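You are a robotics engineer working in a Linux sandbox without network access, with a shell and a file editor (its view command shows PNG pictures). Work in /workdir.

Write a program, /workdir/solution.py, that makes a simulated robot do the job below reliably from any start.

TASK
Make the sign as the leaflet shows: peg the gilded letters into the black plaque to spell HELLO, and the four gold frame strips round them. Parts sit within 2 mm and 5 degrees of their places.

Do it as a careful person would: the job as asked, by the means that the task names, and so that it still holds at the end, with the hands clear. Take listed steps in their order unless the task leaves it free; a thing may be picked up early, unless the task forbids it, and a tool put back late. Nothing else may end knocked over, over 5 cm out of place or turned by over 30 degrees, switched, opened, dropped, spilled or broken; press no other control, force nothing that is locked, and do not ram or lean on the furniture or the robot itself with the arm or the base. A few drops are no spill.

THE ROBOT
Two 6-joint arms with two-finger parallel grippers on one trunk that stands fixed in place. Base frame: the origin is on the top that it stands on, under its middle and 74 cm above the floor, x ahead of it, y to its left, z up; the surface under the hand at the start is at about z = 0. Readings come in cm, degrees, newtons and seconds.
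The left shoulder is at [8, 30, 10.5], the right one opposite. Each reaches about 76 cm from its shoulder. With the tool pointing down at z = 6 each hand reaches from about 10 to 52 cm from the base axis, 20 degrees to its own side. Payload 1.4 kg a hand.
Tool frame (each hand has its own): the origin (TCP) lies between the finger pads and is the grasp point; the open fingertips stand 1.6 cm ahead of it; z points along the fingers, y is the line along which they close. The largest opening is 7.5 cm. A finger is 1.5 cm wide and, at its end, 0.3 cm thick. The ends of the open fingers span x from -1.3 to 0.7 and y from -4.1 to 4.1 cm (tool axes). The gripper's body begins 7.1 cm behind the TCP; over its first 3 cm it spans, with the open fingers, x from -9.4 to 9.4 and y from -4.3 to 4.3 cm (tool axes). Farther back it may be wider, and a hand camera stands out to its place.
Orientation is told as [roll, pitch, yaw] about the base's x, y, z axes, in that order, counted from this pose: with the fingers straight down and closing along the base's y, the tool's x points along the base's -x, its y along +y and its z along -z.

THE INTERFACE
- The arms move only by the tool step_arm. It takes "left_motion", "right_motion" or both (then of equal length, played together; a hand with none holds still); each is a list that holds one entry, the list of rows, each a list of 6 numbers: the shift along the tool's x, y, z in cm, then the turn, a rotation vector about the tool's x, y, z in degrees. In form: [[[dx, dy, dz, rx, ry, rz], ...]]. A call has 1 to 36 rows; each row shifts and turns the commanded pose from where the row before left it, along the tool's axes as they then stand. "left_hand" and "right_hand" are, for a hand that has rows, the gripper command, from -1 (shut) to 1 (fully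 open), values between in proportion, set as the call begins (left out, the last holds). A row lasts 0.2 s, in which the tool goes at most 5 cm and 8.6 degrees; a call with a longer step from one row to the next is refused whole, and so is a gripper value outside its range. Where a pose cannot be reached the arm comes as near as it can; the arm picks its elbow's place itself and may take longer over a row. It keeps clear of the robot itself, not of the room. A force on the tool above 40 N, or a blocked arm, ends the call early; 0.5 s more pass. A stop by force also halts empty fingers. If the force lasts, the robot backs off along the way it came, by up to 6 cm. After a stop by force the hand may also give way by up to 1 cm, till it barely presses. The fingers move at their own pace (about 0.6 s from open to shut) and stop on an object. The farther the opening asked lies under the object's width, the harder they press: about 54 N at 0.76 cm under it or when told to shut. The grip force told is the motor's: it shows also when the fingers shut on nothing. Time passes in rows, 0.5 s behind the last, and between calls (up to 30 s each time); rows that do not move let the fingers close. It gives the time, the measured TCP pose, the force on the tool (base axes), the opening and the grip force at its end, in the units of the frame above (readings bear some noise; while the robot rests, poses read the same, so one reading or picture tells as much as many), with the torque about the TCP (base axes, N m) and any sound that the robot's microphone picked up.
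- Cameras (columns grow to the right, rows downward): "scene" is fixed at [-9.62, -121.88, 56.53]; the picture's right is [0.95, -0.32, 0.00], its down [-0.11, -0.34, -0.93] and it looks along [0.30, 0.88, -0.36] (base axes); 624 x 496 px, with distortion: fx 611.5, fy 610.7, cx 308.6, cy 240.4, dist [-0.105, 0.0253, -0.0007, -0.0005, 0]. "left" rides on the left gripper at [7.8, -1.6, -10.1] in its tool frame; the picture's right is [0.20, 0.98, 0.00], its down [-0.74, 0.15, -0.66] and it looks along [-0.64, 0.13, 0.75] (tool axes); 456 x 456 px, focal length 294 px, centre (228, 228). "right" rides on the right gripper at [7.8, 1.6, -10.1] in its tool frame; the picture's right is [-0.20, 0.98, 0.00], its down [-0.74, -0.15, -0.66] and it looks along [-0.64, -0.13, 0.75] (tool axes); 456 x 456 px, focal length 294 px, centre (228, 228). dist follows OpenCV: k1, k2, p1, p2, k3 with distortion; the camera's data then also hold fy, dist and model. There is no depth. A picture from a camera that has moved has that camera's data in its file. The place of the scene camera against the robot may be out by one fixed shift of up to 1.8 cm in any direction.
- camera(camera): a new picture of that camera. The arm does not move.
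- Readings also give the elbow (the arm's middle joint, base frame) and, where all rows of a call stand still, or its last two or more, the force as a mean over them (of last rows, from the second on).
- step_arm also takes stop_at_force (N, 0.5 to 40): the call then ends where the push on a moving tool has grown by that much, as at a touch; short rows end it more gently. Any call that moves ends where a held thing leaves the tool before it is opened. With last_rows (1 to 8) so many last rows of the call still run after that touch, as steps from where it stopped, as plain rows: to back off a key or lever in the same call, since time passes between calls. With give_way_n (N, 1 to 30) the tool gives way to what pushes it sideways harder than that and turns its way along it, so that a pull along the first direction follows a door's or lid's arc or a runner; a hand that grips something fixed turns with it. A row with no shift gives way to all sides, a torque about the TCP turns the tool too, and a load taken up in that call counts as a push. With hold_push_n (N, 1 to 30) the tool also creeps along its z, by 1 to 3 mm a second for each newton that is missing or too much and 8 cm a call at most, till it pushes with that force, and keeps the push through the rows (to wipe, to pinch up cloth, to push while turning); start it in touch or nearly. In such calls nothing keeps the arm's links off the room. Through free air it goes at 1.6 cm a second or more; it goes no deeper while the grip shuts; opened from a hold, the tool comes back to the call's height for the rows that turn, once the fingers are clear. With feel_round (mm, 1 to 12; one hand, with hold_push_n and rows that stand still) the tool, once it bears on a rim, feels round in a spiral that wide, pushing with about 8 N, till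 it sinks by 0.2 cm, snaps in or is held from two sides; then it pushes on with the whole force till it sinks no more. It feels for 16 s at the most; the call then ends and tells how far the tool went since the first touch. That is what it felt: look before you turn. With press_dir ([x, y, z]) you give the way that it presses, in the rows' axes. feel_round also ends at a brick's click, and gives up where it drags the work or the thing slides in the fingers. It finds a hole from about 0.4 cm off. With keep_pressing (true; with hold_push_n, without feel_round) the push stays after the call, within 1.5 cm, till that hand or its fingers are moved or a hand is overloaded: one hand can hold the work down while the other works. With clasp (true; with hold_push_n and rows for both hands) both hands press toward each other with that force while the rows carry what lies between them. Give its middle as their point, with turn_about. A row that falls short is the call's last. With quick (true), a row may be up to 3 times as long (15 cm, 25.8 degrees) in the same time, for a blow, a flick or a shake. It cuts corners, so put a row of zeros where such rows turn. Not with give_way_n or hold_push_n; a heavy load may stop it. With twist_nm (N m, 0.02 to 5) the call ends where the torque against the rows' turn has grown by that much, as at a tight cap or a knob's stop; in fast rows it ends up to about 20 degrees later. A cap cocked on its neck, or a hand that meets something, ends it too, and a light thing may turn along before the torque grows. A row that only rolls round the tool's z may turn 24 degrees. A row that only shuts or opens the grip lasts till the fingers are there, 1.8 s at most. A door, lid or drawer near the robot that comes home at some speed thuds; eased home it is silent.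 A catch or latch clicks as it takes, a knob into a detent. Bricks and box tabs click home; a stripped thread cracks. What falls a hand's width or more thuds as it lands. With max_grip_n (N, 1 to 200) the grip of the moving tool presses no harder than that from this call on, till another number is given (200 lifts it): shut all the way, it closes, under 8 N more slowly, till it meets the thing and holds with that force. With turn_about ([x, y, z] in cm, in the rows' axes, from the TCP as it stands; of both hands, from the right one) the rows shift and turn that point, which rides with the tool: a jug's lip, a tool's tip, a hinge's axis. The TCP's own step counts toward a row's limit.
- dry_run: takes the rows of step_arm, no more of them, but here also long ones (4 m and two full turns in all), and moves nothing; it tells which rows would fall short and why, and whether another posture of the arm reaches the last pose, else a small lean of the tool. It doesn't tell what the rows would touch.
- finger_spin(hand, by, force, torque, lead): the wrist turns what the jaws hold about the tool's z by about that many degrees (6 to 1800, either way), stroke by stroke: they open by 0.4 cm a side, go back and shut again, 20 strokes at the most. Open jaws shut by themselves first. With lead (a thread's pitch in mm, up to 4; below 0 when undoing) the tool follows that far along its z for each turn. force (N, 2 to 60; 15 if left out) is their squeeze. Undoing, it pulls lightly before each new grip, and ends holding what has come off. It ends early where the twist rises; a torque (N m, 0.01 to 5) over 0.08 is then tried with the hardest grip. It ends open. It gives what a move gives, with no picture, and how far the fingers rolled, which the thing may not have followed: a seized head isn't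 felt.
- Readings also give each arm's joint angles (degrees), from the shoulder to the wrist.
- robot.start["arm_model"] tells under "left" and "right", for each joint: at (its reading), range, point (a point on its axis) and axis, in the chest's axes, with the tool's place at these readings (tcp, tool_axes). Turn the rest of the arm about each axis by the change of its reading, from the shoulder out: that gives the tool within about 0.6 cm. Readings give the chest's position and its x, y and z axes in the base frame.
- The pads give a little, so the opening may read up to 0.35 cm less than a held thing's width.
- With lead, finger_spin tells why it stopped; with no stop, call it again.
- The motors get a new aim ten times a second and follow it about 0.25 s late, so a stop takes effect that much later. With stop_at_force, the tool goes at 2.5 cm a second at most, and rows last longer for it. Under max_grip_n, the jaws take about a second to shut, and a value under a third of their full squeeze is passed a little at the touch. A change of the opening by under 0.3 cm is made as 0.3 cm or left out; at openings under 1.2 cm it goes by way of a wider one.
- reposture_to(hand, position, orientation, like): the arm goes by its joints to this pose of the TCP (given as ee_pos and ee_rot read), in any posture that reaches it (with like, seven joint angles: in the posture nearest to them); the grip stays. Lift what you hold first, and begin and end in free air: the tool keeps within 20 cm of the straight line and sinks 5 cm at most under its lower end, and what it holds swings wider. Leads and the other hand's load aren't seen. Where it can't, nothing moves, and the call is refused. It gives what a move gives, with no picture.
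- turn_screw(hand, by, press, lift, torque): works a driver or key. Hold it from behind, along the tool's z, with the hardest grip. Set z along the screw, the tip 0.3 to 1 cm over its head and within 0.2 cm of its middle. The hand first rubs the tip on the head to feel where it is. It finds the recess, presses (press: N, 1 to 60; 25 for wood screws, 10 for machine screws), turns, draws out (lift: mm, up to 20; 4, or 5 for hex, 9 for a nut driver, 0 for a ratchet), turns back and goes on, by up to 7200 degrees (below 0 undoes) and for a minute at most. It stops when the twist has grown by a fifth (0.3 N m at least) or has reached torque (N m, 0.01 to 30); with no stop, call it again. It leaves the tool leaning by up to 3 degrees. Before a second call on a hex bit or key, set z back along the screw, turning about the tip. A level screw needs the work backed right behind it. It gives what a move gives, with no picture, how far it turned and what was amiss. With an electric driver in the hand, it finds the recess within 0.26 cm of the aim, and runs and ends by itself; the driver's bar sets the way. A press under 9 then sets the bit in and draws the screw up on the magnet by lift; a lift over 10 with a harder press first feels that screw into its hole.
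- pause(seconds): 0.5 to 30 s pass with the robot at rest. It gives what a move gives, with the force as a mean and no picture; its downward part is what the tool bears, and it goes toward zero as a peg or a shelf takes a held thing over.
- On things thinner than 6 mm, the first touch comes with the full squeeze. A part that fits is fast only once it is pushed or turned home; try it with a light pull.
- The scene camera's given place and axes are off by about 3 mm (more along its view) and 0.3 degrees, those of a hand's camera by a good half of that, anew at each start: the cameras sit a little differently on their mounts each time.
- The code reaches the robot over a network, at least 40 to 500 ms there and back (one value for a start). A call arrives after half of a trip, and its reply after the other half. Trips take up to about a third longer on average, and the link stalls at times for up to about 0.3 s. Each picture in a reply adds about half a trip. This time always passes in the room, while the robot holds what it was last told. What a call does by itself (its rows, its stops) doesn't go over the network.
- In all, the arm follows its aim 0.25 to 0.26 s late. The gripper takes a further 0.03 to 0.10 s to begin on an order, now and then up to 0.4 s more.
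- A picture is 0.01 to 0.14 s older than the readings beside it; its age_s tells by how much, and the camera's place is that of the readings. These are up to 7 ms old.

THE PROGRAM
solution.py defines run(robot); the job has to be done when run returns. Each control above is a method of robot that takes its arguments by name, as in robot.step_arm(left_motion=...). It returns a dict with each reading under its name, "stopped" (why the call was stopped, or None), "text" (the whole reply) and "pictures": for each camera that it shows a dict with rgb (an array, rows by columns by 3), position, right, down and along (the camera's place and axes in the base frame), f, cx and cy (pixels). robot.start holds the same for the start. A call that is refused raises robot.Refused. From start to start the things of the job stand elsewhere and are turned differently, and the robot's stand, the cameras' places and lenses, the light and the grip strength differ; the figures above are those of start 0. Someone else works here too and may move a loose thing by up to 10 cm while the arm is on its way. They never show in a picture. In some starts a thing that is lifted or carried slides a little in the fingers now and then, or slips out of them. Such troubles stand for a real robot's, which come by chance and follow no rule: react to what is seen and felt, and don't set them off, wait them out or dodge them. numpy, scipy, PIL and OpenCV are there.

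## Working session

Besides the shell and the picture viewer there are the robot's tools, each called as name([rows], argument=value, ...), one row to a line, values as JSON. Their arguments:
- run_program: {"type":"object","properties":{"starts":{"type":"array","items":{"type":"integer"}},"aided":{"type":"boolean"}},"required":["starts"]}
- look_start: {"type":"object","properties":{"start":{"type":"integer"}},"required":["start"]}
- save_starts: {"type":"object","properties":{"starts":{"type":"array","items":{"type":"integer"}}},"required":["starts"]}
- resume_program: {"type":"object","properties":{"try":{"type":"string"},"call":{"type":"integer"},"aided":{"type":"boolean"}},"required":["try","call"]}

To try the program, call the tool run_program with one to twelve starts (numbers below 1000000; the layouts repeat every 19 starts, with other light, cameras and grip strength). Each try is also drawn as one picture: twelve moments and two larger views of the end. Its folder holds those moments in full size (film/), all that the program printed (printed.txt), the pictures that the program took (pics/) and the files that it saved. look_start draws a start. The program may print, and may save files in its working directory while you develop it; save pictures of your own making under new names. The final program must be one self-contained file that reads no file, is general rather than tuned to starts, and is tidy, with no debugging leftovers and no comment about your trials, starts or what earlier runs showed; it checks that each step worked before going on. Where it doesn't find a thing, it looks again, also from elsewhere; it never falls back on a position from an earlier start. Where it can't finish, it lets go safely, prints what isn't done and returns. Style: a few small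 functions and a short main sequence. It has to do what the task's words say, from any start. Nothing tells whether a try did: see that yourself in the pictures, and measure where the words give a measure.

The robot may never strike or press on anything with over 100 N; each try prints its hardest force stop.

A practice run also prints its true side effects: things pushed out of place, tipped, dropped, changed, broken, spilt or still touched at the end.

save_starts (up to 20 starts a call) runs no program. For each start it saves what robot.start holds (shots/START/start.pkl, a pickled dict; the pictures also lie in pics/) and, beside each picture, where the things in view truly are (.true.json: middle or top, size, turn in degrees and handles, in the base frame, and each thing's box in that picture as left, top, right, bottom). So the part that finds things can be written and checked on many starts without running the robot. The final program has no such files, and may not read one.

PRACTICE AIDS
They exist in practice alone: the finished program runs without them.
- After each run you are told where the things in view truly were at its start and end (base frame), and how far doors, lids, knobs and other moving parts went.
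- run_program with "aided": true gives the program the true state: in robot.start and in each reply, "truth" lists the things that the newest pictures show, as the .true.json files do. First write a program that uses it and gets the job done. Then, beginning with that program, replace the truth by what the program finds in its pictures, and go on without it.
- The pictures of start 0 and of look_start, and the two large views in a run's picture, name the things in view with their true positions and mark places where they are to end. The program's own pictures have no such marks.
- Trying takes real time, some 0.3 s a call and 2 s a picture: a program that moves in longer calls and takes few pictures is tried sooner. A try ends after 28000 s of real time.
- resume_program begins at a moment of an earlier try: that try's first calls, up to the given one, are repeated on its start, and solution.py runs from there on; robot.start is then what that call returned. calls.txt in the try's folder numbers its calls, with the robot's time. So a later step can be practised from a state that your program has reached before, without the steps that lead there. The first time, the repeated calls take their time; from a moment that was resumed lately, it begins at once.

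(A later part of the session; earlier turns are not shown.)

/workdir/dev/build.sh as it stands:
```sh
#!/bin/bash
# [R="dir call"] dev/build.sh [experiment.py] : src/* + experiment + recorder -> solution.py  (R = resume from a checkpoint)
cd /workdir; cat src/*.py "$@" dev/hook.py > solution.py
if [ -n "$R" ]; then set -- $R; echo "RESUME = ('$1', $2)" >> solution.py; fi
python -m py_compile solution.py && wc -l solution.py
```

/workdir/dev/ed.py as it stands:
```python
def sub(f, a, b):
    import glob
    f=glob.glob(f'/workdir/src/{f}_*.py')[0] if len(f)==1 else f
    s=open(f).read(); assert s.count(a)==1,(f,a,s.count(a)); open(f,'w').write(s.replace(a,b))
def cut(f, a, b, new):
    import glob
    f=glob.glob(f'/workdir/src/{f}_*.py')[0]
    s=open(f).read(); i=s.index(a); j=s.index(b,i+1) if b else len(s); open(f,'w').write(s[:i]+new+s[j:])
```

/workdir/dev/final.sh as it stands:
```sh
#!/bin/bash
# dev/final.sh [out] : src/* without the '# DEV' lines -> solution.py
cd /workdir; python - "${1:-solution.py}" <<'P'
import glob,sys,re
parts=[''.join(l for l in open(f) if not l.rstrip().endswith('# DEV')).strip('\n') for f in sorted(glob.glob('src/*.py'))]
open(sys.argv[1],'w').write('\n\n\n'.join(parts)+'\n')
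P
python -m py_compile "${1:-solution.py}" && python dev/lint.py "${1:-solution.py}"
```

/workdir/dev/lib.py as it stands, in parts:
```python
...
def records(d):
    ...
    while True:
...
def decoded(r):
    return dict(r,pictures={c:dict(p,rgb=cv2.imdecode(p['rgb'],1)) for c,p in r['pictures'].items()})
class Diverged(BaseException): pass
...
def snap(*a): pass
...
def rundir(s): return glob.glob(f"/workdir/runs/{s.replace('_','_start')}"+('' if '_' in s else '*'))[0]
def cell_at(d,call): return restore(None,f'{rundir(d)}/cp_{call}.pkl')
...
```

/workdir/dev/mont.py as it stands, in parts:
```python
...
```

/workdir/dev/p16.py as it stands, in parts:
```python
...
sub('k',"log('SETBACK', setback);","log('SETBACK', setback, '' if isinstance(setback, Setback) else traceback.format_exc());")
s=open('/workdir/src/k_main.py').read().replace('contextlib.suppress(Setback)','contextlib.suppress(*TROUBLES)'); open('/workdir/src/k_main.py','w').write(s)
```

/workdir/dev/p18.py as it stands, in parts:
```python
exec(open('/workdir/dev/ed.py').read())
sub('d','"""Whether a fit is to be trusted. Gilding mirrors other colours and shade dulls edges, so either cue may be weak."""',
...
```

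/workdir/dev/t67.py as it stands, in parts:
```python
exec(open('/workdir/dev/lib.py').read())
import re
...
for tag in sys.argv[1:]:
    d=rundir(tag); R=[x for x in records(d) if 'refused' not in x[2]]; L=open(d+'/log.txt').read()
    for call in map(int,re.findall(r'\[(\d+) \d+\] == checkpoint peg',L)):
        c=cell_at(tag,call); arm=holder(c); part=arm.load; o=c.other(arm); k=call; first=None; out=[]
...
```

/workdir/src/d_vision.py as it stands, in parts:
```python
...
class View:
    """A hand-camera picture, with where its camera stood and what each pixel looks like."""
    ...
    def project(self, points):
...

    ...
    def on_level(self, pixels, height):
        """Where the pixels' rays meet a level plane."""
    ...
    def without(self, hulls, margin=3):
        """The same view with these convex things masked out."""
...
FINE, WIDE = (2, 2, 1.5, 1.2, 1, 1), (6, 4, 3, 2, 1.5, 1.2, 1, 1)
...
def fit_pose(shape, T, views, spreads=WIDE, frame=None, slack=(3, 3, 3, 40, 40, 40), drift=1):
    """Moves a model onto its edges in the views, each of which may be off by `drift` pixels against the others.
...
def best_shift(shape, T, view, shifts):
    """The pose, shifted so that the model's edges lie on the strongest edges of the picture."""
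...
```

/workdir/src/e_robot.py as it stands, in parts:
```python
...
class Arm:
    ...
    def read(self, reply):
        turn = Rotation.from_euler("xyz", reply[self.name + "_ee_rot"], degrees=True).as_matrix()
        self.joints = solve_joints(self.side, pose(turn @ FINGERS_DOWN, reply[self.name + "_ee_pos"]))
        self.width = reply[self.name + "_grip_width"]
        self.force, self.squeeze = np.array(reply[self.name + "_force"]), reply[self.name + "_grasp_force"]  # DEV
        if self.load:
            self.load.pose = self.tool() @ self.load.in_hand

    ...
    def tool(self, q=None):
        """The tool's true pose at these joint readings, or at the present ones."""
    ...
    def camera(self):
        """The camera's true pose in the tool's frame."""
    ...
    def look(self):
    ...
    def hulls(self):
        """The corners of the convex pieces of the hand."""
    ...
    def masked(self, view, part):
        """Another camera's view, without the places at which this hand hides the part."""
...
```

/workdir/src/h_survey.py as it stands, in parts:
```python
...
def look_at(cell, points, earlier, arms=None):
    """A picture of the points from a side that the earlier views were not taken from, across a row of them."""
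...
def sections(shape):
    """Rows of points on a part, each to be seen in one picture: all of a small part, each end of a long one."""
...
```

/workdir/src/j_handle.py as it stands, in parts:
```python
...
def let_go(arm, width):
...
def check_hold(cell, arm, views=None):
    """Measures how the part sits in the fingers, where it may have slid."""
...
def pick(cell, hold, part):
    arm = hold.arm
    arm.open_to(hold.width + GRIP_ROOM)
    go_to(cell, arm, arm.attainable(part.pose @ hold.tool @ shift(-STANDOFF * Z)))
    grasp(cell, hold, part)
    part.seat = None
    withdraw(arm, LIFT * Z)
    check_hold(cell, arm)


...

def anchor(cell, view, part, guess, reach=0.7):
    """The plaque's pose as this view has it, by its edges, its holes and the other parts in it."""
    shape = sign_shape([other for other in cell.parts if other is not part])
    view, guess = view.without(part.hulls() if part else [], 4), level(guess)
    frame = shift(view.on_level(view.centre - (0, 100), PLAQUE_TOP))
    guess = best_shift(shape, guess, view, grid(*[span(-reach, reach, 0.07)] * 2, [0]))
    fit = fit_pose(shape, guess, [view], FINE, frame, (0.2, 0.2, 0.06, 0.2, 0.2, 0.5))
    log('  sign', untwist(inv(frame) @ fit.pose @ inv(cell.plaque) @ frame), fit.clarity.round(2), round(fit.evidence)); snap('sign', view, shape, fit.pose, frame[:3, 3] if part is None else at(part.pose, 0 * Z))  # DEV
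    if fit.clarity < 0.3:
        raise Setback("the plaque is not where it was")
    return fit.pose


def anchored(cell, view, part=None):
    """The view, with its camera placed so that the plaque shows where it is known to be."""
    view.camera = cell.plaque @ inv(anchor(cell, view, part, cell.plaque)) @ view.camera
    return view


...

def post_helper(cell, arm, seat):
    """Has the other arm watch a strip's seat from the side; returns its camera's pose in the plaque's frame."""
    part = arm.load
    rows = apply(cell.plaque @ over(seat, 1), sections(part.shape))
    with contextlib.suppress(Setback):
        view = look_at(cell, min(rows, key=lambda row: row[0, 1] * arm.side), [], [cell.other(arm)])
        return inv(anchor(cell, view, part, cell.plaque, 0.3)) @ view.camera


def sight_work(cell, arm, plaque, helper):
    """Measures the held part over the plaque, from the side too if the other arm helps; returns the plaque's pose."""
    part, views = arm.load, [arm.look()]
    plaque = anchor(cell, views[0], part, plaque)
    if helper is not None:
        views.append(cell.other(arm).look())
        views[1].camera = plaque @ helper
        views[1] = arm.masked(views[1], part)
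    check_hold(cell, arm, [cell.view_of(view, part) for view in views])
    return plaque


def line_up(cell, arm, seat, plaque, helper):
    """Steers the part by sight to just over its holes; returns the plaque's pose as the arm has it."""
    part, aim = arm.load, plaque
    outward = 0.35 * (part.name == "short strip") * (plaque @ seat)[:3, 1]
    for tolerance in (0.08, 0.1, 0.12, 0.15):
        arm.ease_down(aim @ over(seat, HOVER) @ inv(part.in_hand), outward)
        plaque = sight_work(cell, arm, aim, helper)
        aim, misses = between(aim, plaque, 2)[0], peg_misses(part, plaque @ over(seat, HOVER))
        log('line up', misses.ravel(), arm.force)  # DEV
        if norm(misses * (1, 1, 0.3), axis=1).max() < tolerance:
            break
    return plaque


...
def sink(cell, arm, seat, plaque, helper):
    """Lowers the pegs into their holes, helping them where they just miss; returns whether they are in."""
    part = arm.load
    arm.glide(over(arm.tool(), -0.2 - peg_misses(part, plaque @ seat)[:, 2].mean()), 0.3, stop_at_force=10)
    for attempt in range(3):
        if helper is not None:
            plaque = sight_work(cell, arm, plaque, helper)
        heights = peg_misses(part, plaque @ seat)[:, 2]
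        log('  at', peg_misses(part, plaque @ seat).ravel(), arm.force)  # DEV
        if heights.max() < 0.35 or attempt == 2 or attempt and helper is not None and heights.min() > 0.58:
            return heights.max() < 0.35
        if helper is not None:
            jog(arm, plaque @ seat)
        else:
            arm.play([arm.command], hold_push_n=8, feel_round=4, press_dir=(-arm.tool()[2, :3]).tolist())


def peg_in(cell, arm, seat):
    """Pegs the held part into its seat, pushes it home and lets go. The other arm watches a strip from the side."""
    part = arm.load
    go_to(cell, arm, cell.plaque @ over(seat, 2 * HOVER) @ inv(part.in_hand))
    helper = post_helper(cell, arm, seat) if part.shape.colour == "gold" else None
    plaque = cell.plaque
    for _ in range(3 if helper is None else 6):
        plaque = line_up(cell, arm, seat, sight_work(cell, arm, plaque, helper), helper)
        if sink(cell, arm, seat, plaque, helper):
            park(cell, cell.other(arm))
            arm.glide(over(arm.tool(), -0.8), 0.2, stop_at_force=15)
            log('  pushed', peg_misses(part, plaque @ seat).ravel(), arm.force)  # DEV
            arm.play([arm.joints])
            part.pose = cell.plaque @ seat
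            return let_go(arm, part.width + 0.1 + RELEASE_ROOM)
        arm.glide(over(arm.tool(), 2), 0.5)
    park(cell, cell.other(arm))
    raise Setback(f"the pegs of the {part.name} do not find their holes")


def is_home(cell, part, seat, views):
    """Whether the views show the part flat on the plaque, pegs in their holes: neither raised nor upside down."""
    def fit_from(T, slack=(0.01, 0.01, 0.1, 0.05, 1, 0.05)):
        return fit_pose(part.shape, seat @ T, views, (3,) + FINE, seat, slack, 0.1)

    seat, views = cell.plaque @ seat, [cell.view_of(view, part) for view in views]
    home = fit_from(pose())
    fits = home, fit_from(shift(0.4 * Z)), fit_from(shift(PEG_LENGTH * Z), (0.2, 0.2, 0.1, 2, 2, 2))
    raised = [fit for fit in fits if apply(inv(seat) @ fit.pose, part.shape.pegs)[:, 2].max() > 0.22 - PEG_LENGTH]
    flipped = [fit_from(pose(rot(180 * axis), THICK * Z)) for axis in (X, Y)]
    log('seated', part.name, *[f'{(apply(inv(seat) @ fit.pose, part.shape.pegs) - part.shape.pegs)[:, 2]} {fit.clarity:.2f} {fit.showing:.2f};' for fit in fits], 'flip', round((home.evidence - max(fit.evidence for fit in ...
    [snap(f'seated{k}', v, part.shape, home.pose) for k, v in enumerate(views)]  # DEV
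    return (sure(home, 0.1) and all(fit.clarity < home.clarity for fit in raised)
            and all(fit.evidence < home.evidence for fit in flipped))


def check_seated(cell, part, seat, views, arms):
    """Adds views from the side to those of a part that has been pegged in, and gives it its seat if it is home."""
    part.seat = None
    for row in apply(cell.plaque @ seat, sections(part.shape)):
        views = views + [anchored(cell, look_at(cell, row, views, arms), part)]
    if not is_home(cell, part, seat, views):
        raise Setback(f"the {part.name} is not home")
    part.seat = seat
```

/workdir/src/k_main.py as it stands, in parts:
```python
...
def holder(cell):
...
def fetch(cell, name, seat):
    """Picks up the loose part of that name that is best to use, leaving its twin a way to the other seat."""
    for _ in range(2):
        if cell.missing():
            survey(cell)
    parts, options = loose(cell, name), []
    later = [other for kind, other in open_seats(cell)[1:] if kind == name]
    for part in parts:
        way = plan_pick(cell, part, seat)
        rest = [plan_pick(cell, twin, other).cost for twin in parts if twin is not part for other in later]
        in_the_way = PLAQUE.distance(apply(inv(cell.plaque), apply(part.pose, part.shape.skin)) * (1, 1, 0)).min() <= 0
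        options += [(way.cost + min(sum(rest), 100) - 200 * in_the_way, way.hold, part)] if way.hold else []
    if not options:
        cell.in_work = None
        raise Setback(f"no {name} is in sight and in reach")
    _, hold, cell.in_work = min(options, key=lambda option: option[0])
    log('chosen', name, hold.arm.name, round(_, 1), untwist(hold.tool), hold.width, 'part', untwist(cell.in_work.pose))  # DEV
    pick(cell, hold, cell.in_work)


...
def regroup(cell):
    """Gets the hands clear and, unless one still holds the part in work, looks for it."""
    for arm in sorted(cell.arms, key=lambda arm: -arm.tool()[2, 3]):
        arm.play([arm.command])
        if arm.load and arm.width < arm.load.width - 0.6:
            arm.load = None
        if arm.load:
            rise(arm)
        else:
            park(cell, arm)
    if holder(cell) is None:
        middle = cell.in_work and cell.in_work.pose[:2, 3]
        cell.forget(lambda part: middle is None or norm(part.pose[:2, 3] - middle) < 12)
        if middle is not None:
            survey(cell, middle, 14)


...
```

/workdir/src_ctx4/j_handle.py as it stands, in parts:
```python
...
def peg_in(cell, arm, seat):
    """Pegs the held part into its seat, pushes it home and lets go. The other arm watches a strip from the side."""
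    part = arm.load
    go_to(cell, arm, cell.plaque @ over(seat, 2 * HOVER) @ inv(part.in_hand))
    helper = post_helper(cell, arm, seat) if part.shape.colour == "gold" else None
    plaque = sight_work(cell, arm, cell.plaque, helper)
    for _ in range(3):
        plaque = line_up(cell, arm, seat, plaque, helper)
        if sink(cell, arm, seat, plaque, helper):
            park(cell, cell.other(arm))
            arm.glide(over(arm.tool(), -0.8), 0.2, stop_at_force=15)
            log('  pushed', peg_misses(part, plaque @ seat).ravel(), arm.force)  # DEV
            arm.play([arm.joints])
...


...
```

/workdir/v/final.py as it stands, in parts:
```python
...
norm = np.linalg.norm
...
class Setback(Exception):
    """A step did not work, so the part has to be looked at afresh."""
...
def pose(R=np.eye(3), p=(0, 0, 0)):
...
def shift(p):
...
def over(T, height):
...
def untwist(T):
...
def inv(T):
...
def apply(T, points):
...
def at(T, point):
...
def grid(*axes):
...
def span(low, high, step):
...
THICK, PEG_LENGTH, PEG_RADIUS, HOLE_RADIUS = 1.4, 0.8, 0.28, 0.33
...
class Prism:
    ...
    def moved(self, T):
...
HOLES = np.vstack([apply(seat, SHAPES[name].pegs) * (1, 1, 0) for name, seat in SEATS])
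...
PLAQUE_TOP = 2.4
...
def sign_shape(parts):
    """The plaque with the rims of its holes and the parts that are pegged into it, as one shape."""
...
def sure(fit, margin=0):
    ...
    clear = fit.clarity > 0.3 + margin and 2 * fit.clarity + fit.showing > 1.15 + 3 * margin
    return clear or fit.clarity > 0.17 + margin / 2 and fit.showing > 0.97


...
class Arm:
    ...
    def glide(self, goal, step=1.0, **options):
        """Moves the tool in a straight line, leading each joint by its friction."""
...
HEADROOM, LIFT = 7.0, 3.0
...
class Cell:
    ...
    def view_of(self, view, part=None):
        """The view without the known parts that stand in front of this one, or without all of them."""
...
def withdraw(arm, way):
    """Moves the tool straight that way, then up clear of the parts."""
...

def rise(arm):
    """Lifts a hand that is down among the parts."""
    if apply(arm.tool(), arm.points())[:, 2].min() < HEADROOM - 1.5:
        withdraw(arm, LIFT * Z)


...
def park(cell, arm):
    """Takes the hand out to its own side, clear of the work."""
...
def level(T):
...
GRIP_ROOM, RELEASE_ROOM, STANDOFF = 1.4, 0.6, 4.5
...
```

View /workdir/v/a.png

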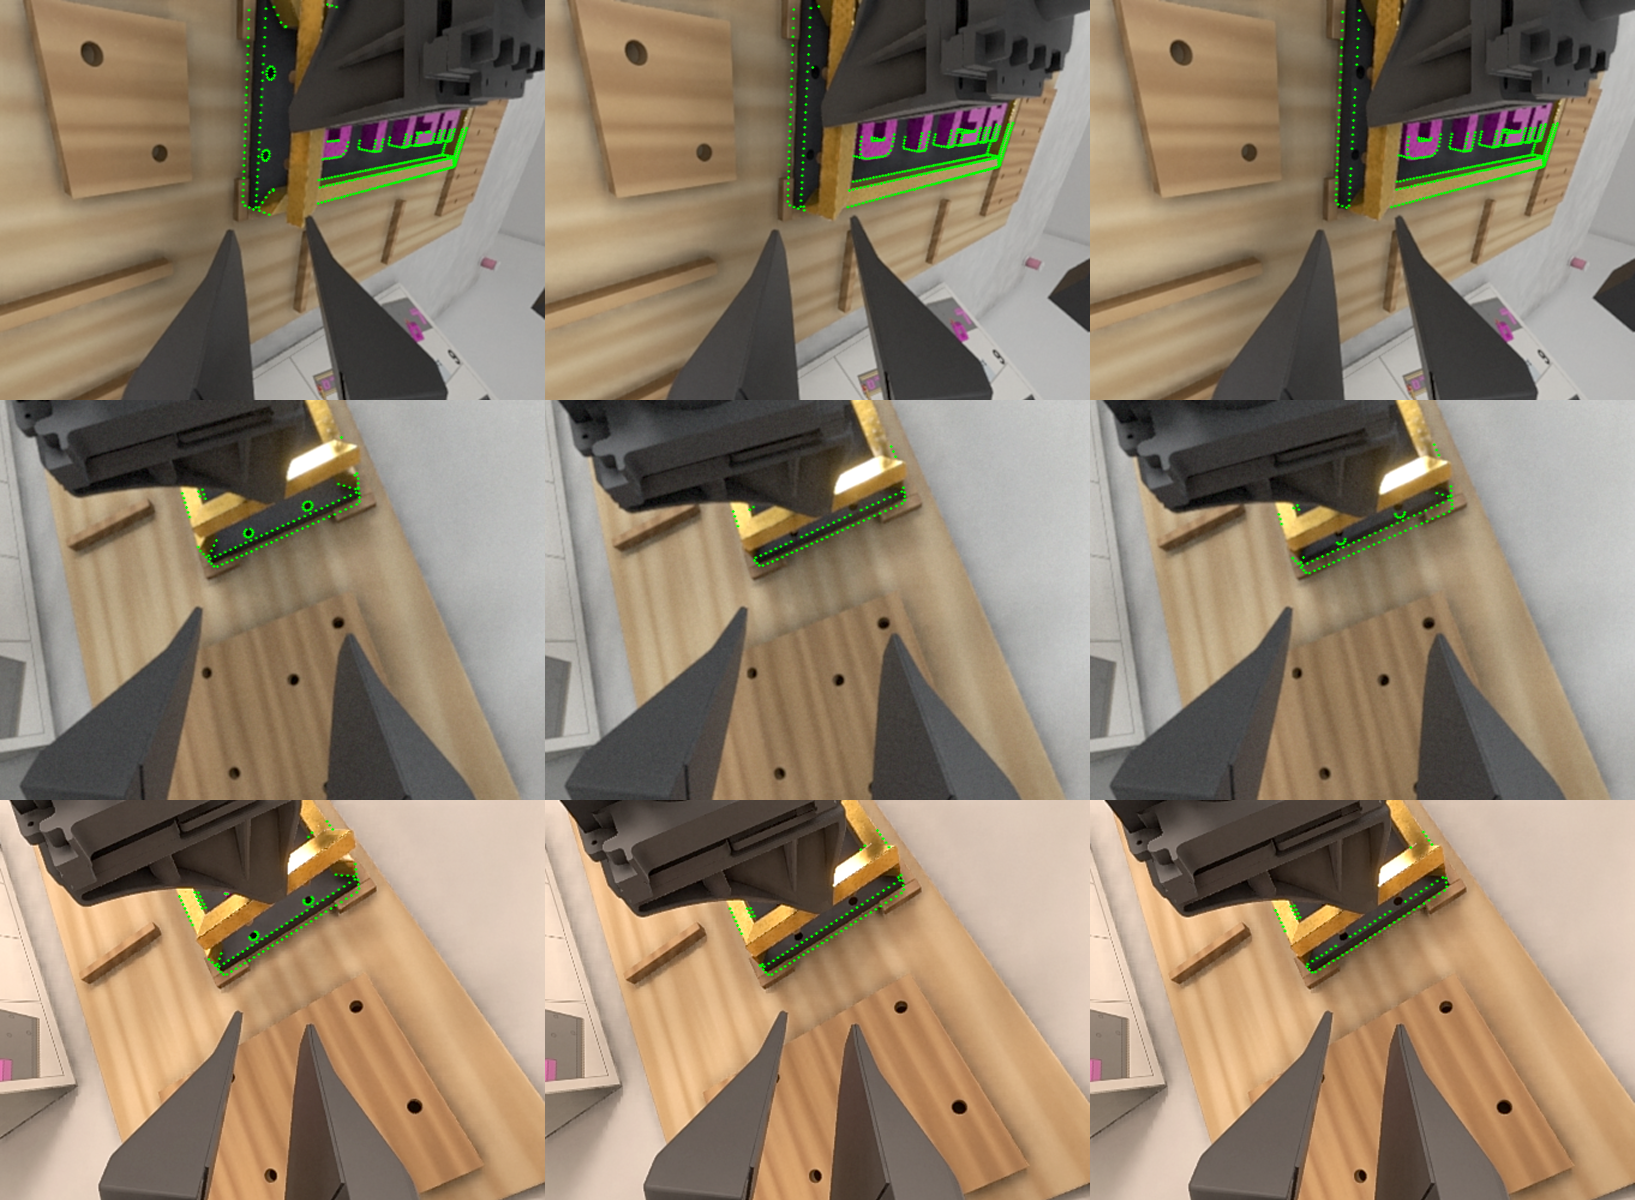

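```bash
cd /workdir; cat > dev/p19.py <<'E'
exec(open('/workdir/dev/ed.py').read())
sub('e','''        self.width = reply[self.name + "_grip_width"]
''','''        self.reply, self.width = reply, reply[self.name + "_grip_width"]
''')
cut('j','def anchor(cell','def anchored(','''def fit_plaque(cell, view, part, guess, reach):
    """Fits the plaque to a view, by its edges, its holes and the other parts in it."""
    shape = sign_shape([other for other in cell.parts if other is not part])
    view, guess = view.without(part.hulls() if part else [], 4), level(guess)
    frame = shift(view.on_level(view.centre - (0, 100), PLAQUE_TOP))
    guess = best_shift(shape, guess, view, grid(*[span(-reach, reach, 0.07)] * 2, [0]))
    fit = fit_pose(shape, guess, [view], FINE, frame, (0.2, 0.2, 0.06, 0.2, 0.2, 0.5))  # DEV
    log('  sign', untwist(inv(frame) @ fit.pose @ inv(cell.plaque) @ frame), fit.clarity.round(2), round(fit.evidence), reach); snap('sign', view, shape, fit.pose, frame[:3, 3] if part is None else at(part.pose, 0 * Z)); return fit  # DEV
    return fit_pose(shape, guess, [view], FINE, frame, (0.2, 0.2, 0.06, 0.2, 0.2, 0.5))


def anchor(cell, view, part, guess, reach=0.7):
    """The plaque's pose as this view has it."""
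    fit = fit_plaque(cell, view, part, guess, reach)
    if fit.clarity < 0.3:
        raise Setback("the plaque is not where it was")
    return fit.pose


''')
cut('j','def post_helper(','def line_up(','''def post_helper(cell, arm, seat):
    """Has the other arm watch a strip's seat from the side; returns how far apart the two arms have the plaque."""
    part = arm.load
    rows = apply(cell.plaque @ over(seat, 1), sections(part.shape))
    with contextlib.suppress(Setback):
        view = look_at(cell, min(rows, key=lambda row: row[0, 1] * arm.side), [], [cell.other(arm)])
        return anchor(cell, view, part, cell.plaque, 0.3) @ inv(anchor(cell, arm.look(), part, cell.plaque))


def sight_work(cell, arm, plaque, helper):
    """Measures the held part over the plaque, from the side too if the other arm helps; returns the plaque's pose."""
    part, other, views = arm.load, cell.other(arm), [arm.look()]
    plaque = anchor(cell, views[0], part, plaque)
    if helper is not None:
        other.read(arm.reply)
        side = other.look()
        seen = fit_plaque(cell, side.without(arm.hulls()), part, helper @ plaque, 0).pose
        side.camera = plaque @ inv(seen) @ side.camera
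        views.append(arm.masked(side, part))
    check_hold(cell, arm, [cell.view_of(view, part) for view in views])
    return plaque


''')
E
python dev/p19.py; cat > dev/t69.py <<'E'
exec(open('/workdir/dev/lib.py').read())
import re
def log(*a): pass
for tag in sys.argv[1:]:
    d=rundir(tag); R=[x for x in records(d) if 'refused' not in x[2]]; L=open(d+'/log.txt').read()
    for call in map(int,re.findall(r'\[(\d+) \d+\] == checkpoint peg',L)):
        c=cell_at(tag,call); arm=holder(c); part=arm.load; o=c.other(arm); k=call; first=D=None; out=[]; P=c.plaque
        if 'strip' not in part.name or call>700: continue
        while k<call+45:
            k+=1; name,kw,r=R[k]
            if name!='camera':
                if first is not None and (o.name+'_motion') in kw: break
                for a in c.arms: a.read(r)
                continue
            a=c.arms[kw['camera']=='right']; t=a.tool(); v=View(decoded(r)['pictures'][a.name],t@a.camera(),t,a.width,a.white)
            if a is arm:
                P=anchor(c,v,part,P)
                if D is None and first is not None: D=first@inv(P)
            elif first is None: first=anchor(c,v.without(arm.hulls()),part,c.plaque,.3)
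            else:
                s=at(inv(first),at(part.pose,0*Z)); f=fit_plaque(c,v.without(arm.hulls()),part,D@P,0)
                px=lambda T:v.project(at(T,s))*norm(v.camera[:3,3]-at(T,s))/v.focal
                out.append(f'{norm(px(D@P)-px(first)):.2f}>{norm(px(f.pose)-px(first)):.2f}({f.clarity:.1f})'.replace('0.','.'))
        print(tag,call,part.name[:2],' '.join(out),flush=True)
E
(OMP_NUM_THREADS=1 python dev/t69.py 023_63 023_64 023_57 023_65 023_58 > v/r1.txt 2>&1 &); OMP_NUM_THREADS=1 python dev/t69.py 023_69 023_71 022_19 023_74 023_70 > v/r2.txt 2>&1; sleep 8; cat v/r1.txt v/r2.txt
```

```text
023_63 450 lo .00>.03(.5) .05>.07(.5) .04>.07(.5) .03>.05(.5) .03>.05(.5) .06>.05(.5)
023_63 498 lo .00>.02(.5) .07>.03(.5) .13>.05(.5) .09>.05(.5)
023_63 552 sh .00>.02(.5) .08>.01(.5) .09>.06(.5) .08>.09(.5)
023_63 594 sh .00>.01(.6) .06>.06(.6) .12>.17(.6) .10>.20(.6) .12>.20(.6) .10>.21(.6) .08>.22(.6) .09>.21(.6) .06>.22(.6) .06>.22(.6) .10>.19(.6)
023_64 373 lo .00>.14(.7) .03>.15(.6) .13>.13(.7) .07>.13(.7) .07>.13(.6)
023_64 416 lo .00>.02(.6) .08>.11(.6) .11>.14(.7)
023_64 452 sh .00>.02(.6) .15>.09(.5) .19>.11(.5) .14>.12(.5) .14>.10(.7)
023_64 525 sh .00>.06(.7) .09>.04(.7) .06>.05(.7) .10>.04(.7) .03>.05(.7) .06>.05(.7)
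023_57 396 lo .00>.00(.6) .05>.05(.6) .04>.06(.6) .05>.18(.6)
023_57 439 lo .00>.00(.7) .08>.10(.7) .13>.12(.7)
023_57 476 sh .00>.01(.6) .02>.17(.6) .05>.03(.4) .07>.03(.5) .01>.04(.4) .11>.17(.6) .14>.02(.5)
023_57 598 sh .00>.00(.7) .07>.04(.6) .07>.06(.7) .08>.07(.6) .08>.09(.6)
023_65 375 lo .00>.03(.5) .07>.02(.4) .08>.03(.4) .02>.03(.4) .03>.04(.4)
023_65 419 lo .00>.07(.5) .03>.09(.5) .01>.08(.5) .08>.02(.5) .05>.03(.5)
023_65 464 sh .00>.04(.4) .08>.18(.4) .07>.20(.6) .08>.21(.4) .02>.18(.6)
023_65 534 sh .00>.04(.5) .07>.03(.5) .07>.04(.5) .09>.04(.5)
023_58 356 lo .00>.03(.7) .05>.15(.7) .10>.17(.7) .07>.19(.7) .08>.16(.7)
023_58 397 lo .00>.03(.6) .14>.15(.6) .08>.15(.6) .13>.13(.6)
023_58 486 sh .00>.01(.7) .15>.04(.7) .15>.05(.7) .10>.05(.7)
023_58 523 sh .00>.03(.5) .09>.08(.5) .04>.08(.5) .08>.12(.5) .07>.13(.5) .09>.13(.5) .10>.12(.5)
023_69 388 lo .00>.03(.6) .27>.17(.6) .29>.18(.6) .24>.16(.6) .20>.18(.6)
023_69 430 lo .00>.01(.5) .05>.07(.5) .13>.08(.5) .16>.08(.5) .05>.13(.5) .10>.10(.5)
023_69 499 sh .00>.01(.5) .10>.42(.2) .13>.42(.2) .18>.40(.3) .25>.41(.2)
023_69 558 sh .00>.02(.6) .03>.06(.6) .04>.05(.6) .04>.05(.6) .02>.09(.6) .17>.11(.6) .08>.11(.6) .11>.08(.5) .17>.14(.5) .12>.12(.5) .11>.13(.5) .10>.14(.5)
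023_71 332 lo .00>.02(.8) .06>.09(.8) .03>.08(.8) .04>.09(.8) .12>.09(.8) .22>.11(.8) .21>.08(.7)
023_71 383 lo .00>.01(.6) .07>.19(.7) .12>.23(.7) .15>.19(.7)
023_71 475 sh .00>.02(.7) .21>.02(.7) .19>.05(.7) .17>.03(.7) .20>.05(.7) .16>.04(.7)
023_71 523 sh .00>.01(.8) .04>.08(.7) .04>.07(.7) .03>.08(.7) .05>.08(.8) .04>.10(.7)
022_19 368 lo .00>.01(.7) .03>.06(.6) .04>.07(.6) .02>.09(.7) .03>.08(.7) .09>.09(.7) .04>.13(.7)
022_19 419 lo .00>.01(.7) .05>.08(.7) .06>.08(.7) .04>.07(.7)
022_19 457 sh .00>.01(.6) .03>.04(.5) .03>.05(.4) .06>.15(.7) .13>.03(.3) .13>.11(.7)
022_19 531 sh .00>.01(.7) .08>.02(.7) .07>.01(.7) .08>.01(.7) .05>.01(.7)
023_74 331 lo .00>.15(.8) .04>.16(.8) .17>.19(.8) .17>.19(.8) .16>.12(.8) .05>.10(.8) .16>.12(.8) .12>.09(.8) .13>.08(.8) .18>.07(.8) .29>.06(.8) .06>.07(.8)
023_74 405 lo .00>.04(.6) .04>.13(.6) .17>.14(.6) .27>.12(.7) .36>.14(.6)
023_74 491 sh .00>.02(.7) .25>.11(.7) .23>.10(.6) .23>.09(.6)
023_74 528 sh .00>.01(.7) .10>.07(.6) .08>.06(.7) .10>.10(.7) .13>.08(.6)
023_70 363 lo .00>.02(.7) .04>.09(.6) .06>.09(.6) .07>.11(.6) .14>.10(.6) .19>.05(.6)
023_70 412 lo .00>.00(.6) .01>.15(.6) .25>.13(.6) .25>.10(.6) .29>.07(.6) .33>.13(.6)
023_70 495 sh .00>.01(.6) .15>.03(.6) .15>.02(.6) .25>.17(.6) .25>.19(.6)
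023_70 539 sh .00>.01(.7) .05>.08(.7) .04>.07(.7) .01>.07(.7) .05>.06(.7)
```

```bash
cd /workdir; cat > dev/p20.py <<'E'
exec(open('/workdir/dev/ed.py').read())
sub('j','''returns how far apart the two arms have the plaque."""''','''returns the plaque's pose as that arm has it."""''')
sub('j',''' @ inv(anchor(cell, arm.look(), part, cell.plaque))
''','\n')
sub('j','''        seen = fit_plaque(cell, side.without(arm.hulls()), part, helper @ plaque, 0).pose
        side.camera = plaque @ inv(seen) @ side.camera
''','''        stayed, moved = (fit_plaque(cell, side.without(arm.hulls()), part, helper, reach) for reach in (0, 0.35))
        side.camera = plaque @ inv((moved if moved.clarity > stayed.clarity + 0.04 else stayed).pose) @ side.camera
''')
sub('j','''        if heights.max() < 0.35 or attempt == 2 or attempt and helper is not None and heights.min() > 0.58:
            return heights.max() < 0.35
''','''        jogged = attempt > 0 and helper is not None
        sunk = heights.max() < (0.5 if jogged else 0.35)
        if sunk or attempt == 2 or jogged and heights.min() > 0.58:
            return sunk
''')
sub('j','''    for _ in range(3 if helper is None else 6):
''','''    for _ in range(3):
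''')
sub('j','''        arm.glide(over(arm.tool(), 2), 0.5)
    park(cell, cell.other(arm))
    raise Setback(f"the pegs''','''        unpeg(cell, arm)
    park(cell, cell.other(arm))
    raise Setback(f"the pegs''')
sub('j','''def peg_in(cell, arm, seat):''','''def pegged(cell, part):
    """Whether a peg of the part seems to be in a hole."""
    tips = apply(inv(cell.plaque) @ part.pose, part.shape.pegs)
    return (norm(tips[:, None] - HOLES + 0.5 * Z, axis=2) < 0.7).any()


def unpeg(cell, arm):
    """Lifts the held part off the plaque. If its pegs jam and take the plaque along, it is put back and let go."""
    part, start, engaged = arm.load, arm.tool(), pegged(cell, arm.load)
    arm.glide(over(start, 2), 0.5)
    if engaged and fit_plaque(cell, arm.look(), part, cell.plaque, 0.7).clarity < 0.3:
        arm.glide(start, 0.3, stop_at_force=15)
        let_go(arm, part.width + GRIP_ROOM)
        raise Setback(f"the plaque comes up with the {part.name}")


def peg_in(cell, arm, seat):''')
sub('f','''def rise(arm):
    """Lifts a hand that is down among the parts."""
''','''def rise(cell, arm):
    """Lifts a hand that is down among the parts."""
    if arm.load and pegged(cell, arm.load):
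        unpeg(cell, arm)
''')
import re
for f in ('src/f_room.py','src/k_main.py'):
    s=open(f).read(); open(f,'w').write(s.replace('rise(arm)','rise(cell, arm)'))
sub('j','''    part.seat = None
    withdraw(arm, LIFT * Z)
''','''    part.seat = None
    rise(cell, arm)
''')
sub('j','''> 0.22 - PEG_LENGTH]''','''> 0.28 - PEG_LENGTH]''')
cut('j','''    for row in apply(cell.plaque @ seat, sections(part.shape)):''',None,'''    for _ in range(2):
        for row in apply(cell.plaque @ seat, sections(part.shape)):
            views = views + [anchored(cell, look_at(cell, row, views, arms), part)]
        if is_home(cell, part, seat, views):
            part.seat = seat
            return
    raise Setback(f"the {part.name} is not home")
''')
sub('d','fit.showing > 0.97','fit.showing > 0.95')
E
python dev/p20.py; grep -n "rise(" src/*.py; dev/final.sh v/final.py; sed -n '/^def sink/,/^def is_home/p' src/j_handle.py
```

```text
src/f_room.py:101:def rise(cell, arm):
src/f_room.py:134:    rise(cell, arm)
src/f_room.py:171:    rise(cell, arm)
src/j_handle.py:86:    rise(cell, arm)
src/k_main.py:81:            rise(cell, arm)
1861 lines
unused globals ['run']
unused attrs set()
def sink(cell, arm, seat, plaque, helper):
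    """Lowers the pegs into their holes, helping them where they just miss; returns whether they are in."""
    part = arm.load
    arm.glide(over(arm.tool(), -0.2 - peg_misses(part, plaque @ seat)[:, 2].mean()), 0.3, stop_at_force=10)
    for attempt in range(3):
        if helper is not None:
            plaque = sight_work(cell, arm, plaque, helper)
        heights = peg_misses(part, plaque @ seat)[:, 2]
        log('  at', peg_misses(part, plaque @ seat).ravel(), arm.force)  # DEV
        jogged = attempt > 0 and helper is not None
        sunk = heights.max() < (0.5 if jogged else 0.35)
        if sunk or attempt == 2 or jogged and heights.min() > 0.58:
            return sunk
        if helper is not None:
            jog(arm, plaque @ seat)
        else:
            arm.play([arm.command], hold_push_n=8, feel_round=4, press_dir=(-arm.tool()[2, :3]).tolist())


def pegged(cell, part):
    """Whether a peg of the part seems to be in a hole."""
    tips = apply(inv(cell.plaque) @ part.pose, part.shape.pegs)
    return (norm(tips[:, None] - HOLES + 0.5 * Z, axis=2) < 0.7).any()


def unpeg(cell, arm):
    """Lifts the held part off the plaque. If its pegs jam and take the plaque along, it is put back and let go."""
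    part, start, engaged = arm.load, arm.tool(), pegged(cell, arm.load)
    arm.glide(over(start, 2), 0.5)
    if engaged and fit_plaque(cell, arm.look(), part, cell.plaque, 0.7).clarity < 0.3:
        arm.glide(start, 0.3, stop_at_force=15)
        let_go(arm, part.width + GRIP_ROOM)
        raise Setback(f"the plaque comes up with the {part.name}")


def peg_in(cell, arm, seat):
    """Pegs the held part into its seat, pushes it home and lets go. The other arm watches a strip from the side."""
    part = arm.load
    go_to(cell, arm, cell.plaque @ over(seat, 2 * HOVER) @ inv(part.in_hand))
    helper = post_helper(cell, arm, seat) if part.shape.colour == "gold" else None
    plaque = cell.plaque
    for _ in range(3):
        plaque = line_up(cell, arm, seat, sight_work(cell, arm, plaque, helper), helper)
        if sink(cell, arm, seat, plaque, helper):
            park(cell, cell.other(arm))
            arm.glide(over(arm.tool(), -0.8), 0.2, stop_at_force=15)
            log('  pushed', peg_misses(part, plaque @ seat).ravel(), arm.force)  # DEV
            arm.play([arm.joints])
            part.pose = cell.plaque @ seat
            return let_go(arm, part.width + 0.1 + RELEASE_ROOM)
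        unpeg(cell, arm)
    park(cell, cell.other(arm))
    raise Setback(f"the pegs of the {part.name} do not find their holes")


def is_home(cell, part, seat, views):
```

```bash
cd /workdir; R="023_start63 594" dev/build.sh
```

```text
1947 solution.py
```

resume_program(try="023_start63", call=594)

```text
start 63: the program ran to its end; ended at 1111 s after 28 calls; force stops 0; side effects: none; picture: runs/024_start63/film.png
truly, at the start (base frame, cm): gilded letter middle [35.4, -43.8, 2.2], turned 17.0 degrees; gilded letter middle [48.4, 10.4, 1.7], turned 49.0 degrees; gilded letter middle [28.1, 24.1, 1.8], turned 17.0 degrees; gilded letter middle [43.8, 23.2, 1.8], turned 85.0 degrees; gilded letter middle [19.4, 8.7, 1.1], turned -55.0 degrees; long frame strip middle [39.8, -16.6, 2.4], turned 95.0 degrees; long frame strip middle [45.5, -15.0, 2.4], turned 90.0 degrees; short frame strip middle [48.6, -39.7, 1.7], turned 11.0 degrees; short frame strip middle [17.5, -38.1, 1.1], turned -130.0 degrees; thread spool middle [65.7, 52.0, 2.2], turned 90.0 degrees; black sign plaque middle [30.1, -15.0, 1.8], turned -90.0 degrees; sign project board middle [35.7, -15.0, 1.1], turned -90.0 degrees
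truly, at the end (base frame, cm): gilded letter middle [30.1, -5.5, 2.7], turned 90.0 degrees; gilded letter middle [30.1, -10.2, 2.7], turned -90.0 degrees; gilded letter middle [30.2, -19.8, 2.7], turned -91.0 degrees; gilded letter middle [30.2, -15.0, 2.7], turned -90.0 degrees; gilded letter middle [30.1, -24.6, 2.7], turned -90.0 degrees; long frame strip middle [25.1, -15.0, 2.7], turned -90.0 degrees; long frame strip middle [35.1, -15.1, 2.7], turned 90.0 degrees; short frame strip middle [30.2, -29.5, 2.7], turned 0.0 degrees; short frame strip middle [30.1, -0.6, 2.7], turned -180.0 degrees; black sign plaque middle [30.1, -15.0, 1.8], turned -90.0 degrees
The sign is made.
```

```bash
cd /workdir; head -14 runs/024_start63/log.txt | cut -c1-150; ls runs/023_start68/cp_58*; R="023_start68 586" dev/build.sh
```

```text
[594 0] == checkpoint short strip
[594 0] == checkpoint peg
[598 1074]   sign [-0.13 -0.04  0.02 -0.09  0.3  -0.07] 0.55 19 0.3
[599 1074]   sign [-0.09 -0.08 -0.12  0.08  0.05  0.05] 0.57 -20 0.7
[600 1074]   sign [-0.01 -0.03  0.    0.    0.   -0.07] 0.0 0 0
[600 1074]   sign [-0.01 -0.03  0.    0.    0.   -0.07] 0.0 0 0.35
[600 1074]   in hand [-0.03  0.    0.05  0.08 -0.52 -0.15] 0.45 0.84
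[602 1077]   sign [-0.13  0.02 -0.08 -0.02  0.01  0.1 ] 0.54 -22 0.7
[603 1077]   sign [-0.2  -0.06  0.05 -0.2   0.21 -0.28] 0.51 15 0
[603 1077]   sign [-0.2  -0.06  0.05 -0.2   0.21 -0.28] 0.51 15 0.35
[603 1077]   in hand [ 0.03  0.01 -0.03  0.13  0.45  0.12] 0.49 0.81
[603 1077] line up [ 0.02  0.04 -0.1   0.02  0.02 -0.05] [ 0.6 -1.6  2.8]
[605 1079]   sign [-0.15 -0.01 -0.09 -0.02  0.06  0.07] 0.54 -23 0.7
[606 1079]   sign [-0.18 -0.06  0.04 -0.19  0.12 -0.21] 0.49 11 0
runs/023_start68/cp_586.pkl
1947 solution.py
```

resume_program(try="023_start68", call=586)

```text
start 68: the program ran to its end; ended at 1096 s after 47 calls; force stops 0; side effects: none; picture: runs/025_start68/film.png
truly, at the start (base frame, cm): gilded letter middle [40.6, -33.8, 2.2], turned 164.0 degrees; gilded letter middle [12.9, 20.6, 1.1], turned -169.0 degrees; gilded letter middle [44.2, 25.8, 1.7], turned -88.0 degrees; gilded letter middle [44.8, 34.7, 1.8], turned -175.0 degrees; gilded letter middle [32.2, 38.5, 1.6], turned -11.0 degrees; long frame strip middle [35.7, 0.0, 2.4], turned -90.0 degrees; long frame strip middle [44.1, -4.2, 1.7], turned 87.0 degrees; short frame strip middle [18.9, -23.1, 1.7], turned 120.0 degrees; short frame strip middle [28.8, -32.0, 1.7], turned 3.0 degrees; sign project board middle [30.7, 0.0, 1.1], turned -90.0 degrees; sign leaflet middle [56.7, -2.5, 13.3], turned -90.0 degrees; black sign plaque middle [25.1, 0.0, 1.8], turned -90.0 degrees; masking tape middle [59.7, -67.0, 1.3], turned 110.0 degrees; thread spool middle [60.7, 67.0, 2.2], turned 90.0 degrees
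truly, at the end (base frame, cm): gilded letter middle [25.2, 9.5, 2.7], turned 90.0 degrees; gilded letter middle [25.1, 4.8, 2.7], turned -89.0 degrees; gilded letter middle [25.1, 0.0, 2.7], turned -90.0 degrees; gilded letter middle [25.1, -4.9, 2.7], turned -89.0 degrees; gilded letter middle [25.1, -9.7, 2.7], turned -90.0 degrees; long frame strip middle [20.1, -0.1, 2.7], turned -90.0 degrees; long frame strip middle [30.2, -0.1, 2.7], turned 90.0 degrees; short frame strip middle [25.1, -14.4, 2.7], turned 1.0 degrees; short frame strip middle [25.1, 14.3, 2.7], turned -180.0 degrees
The sign is made.
```

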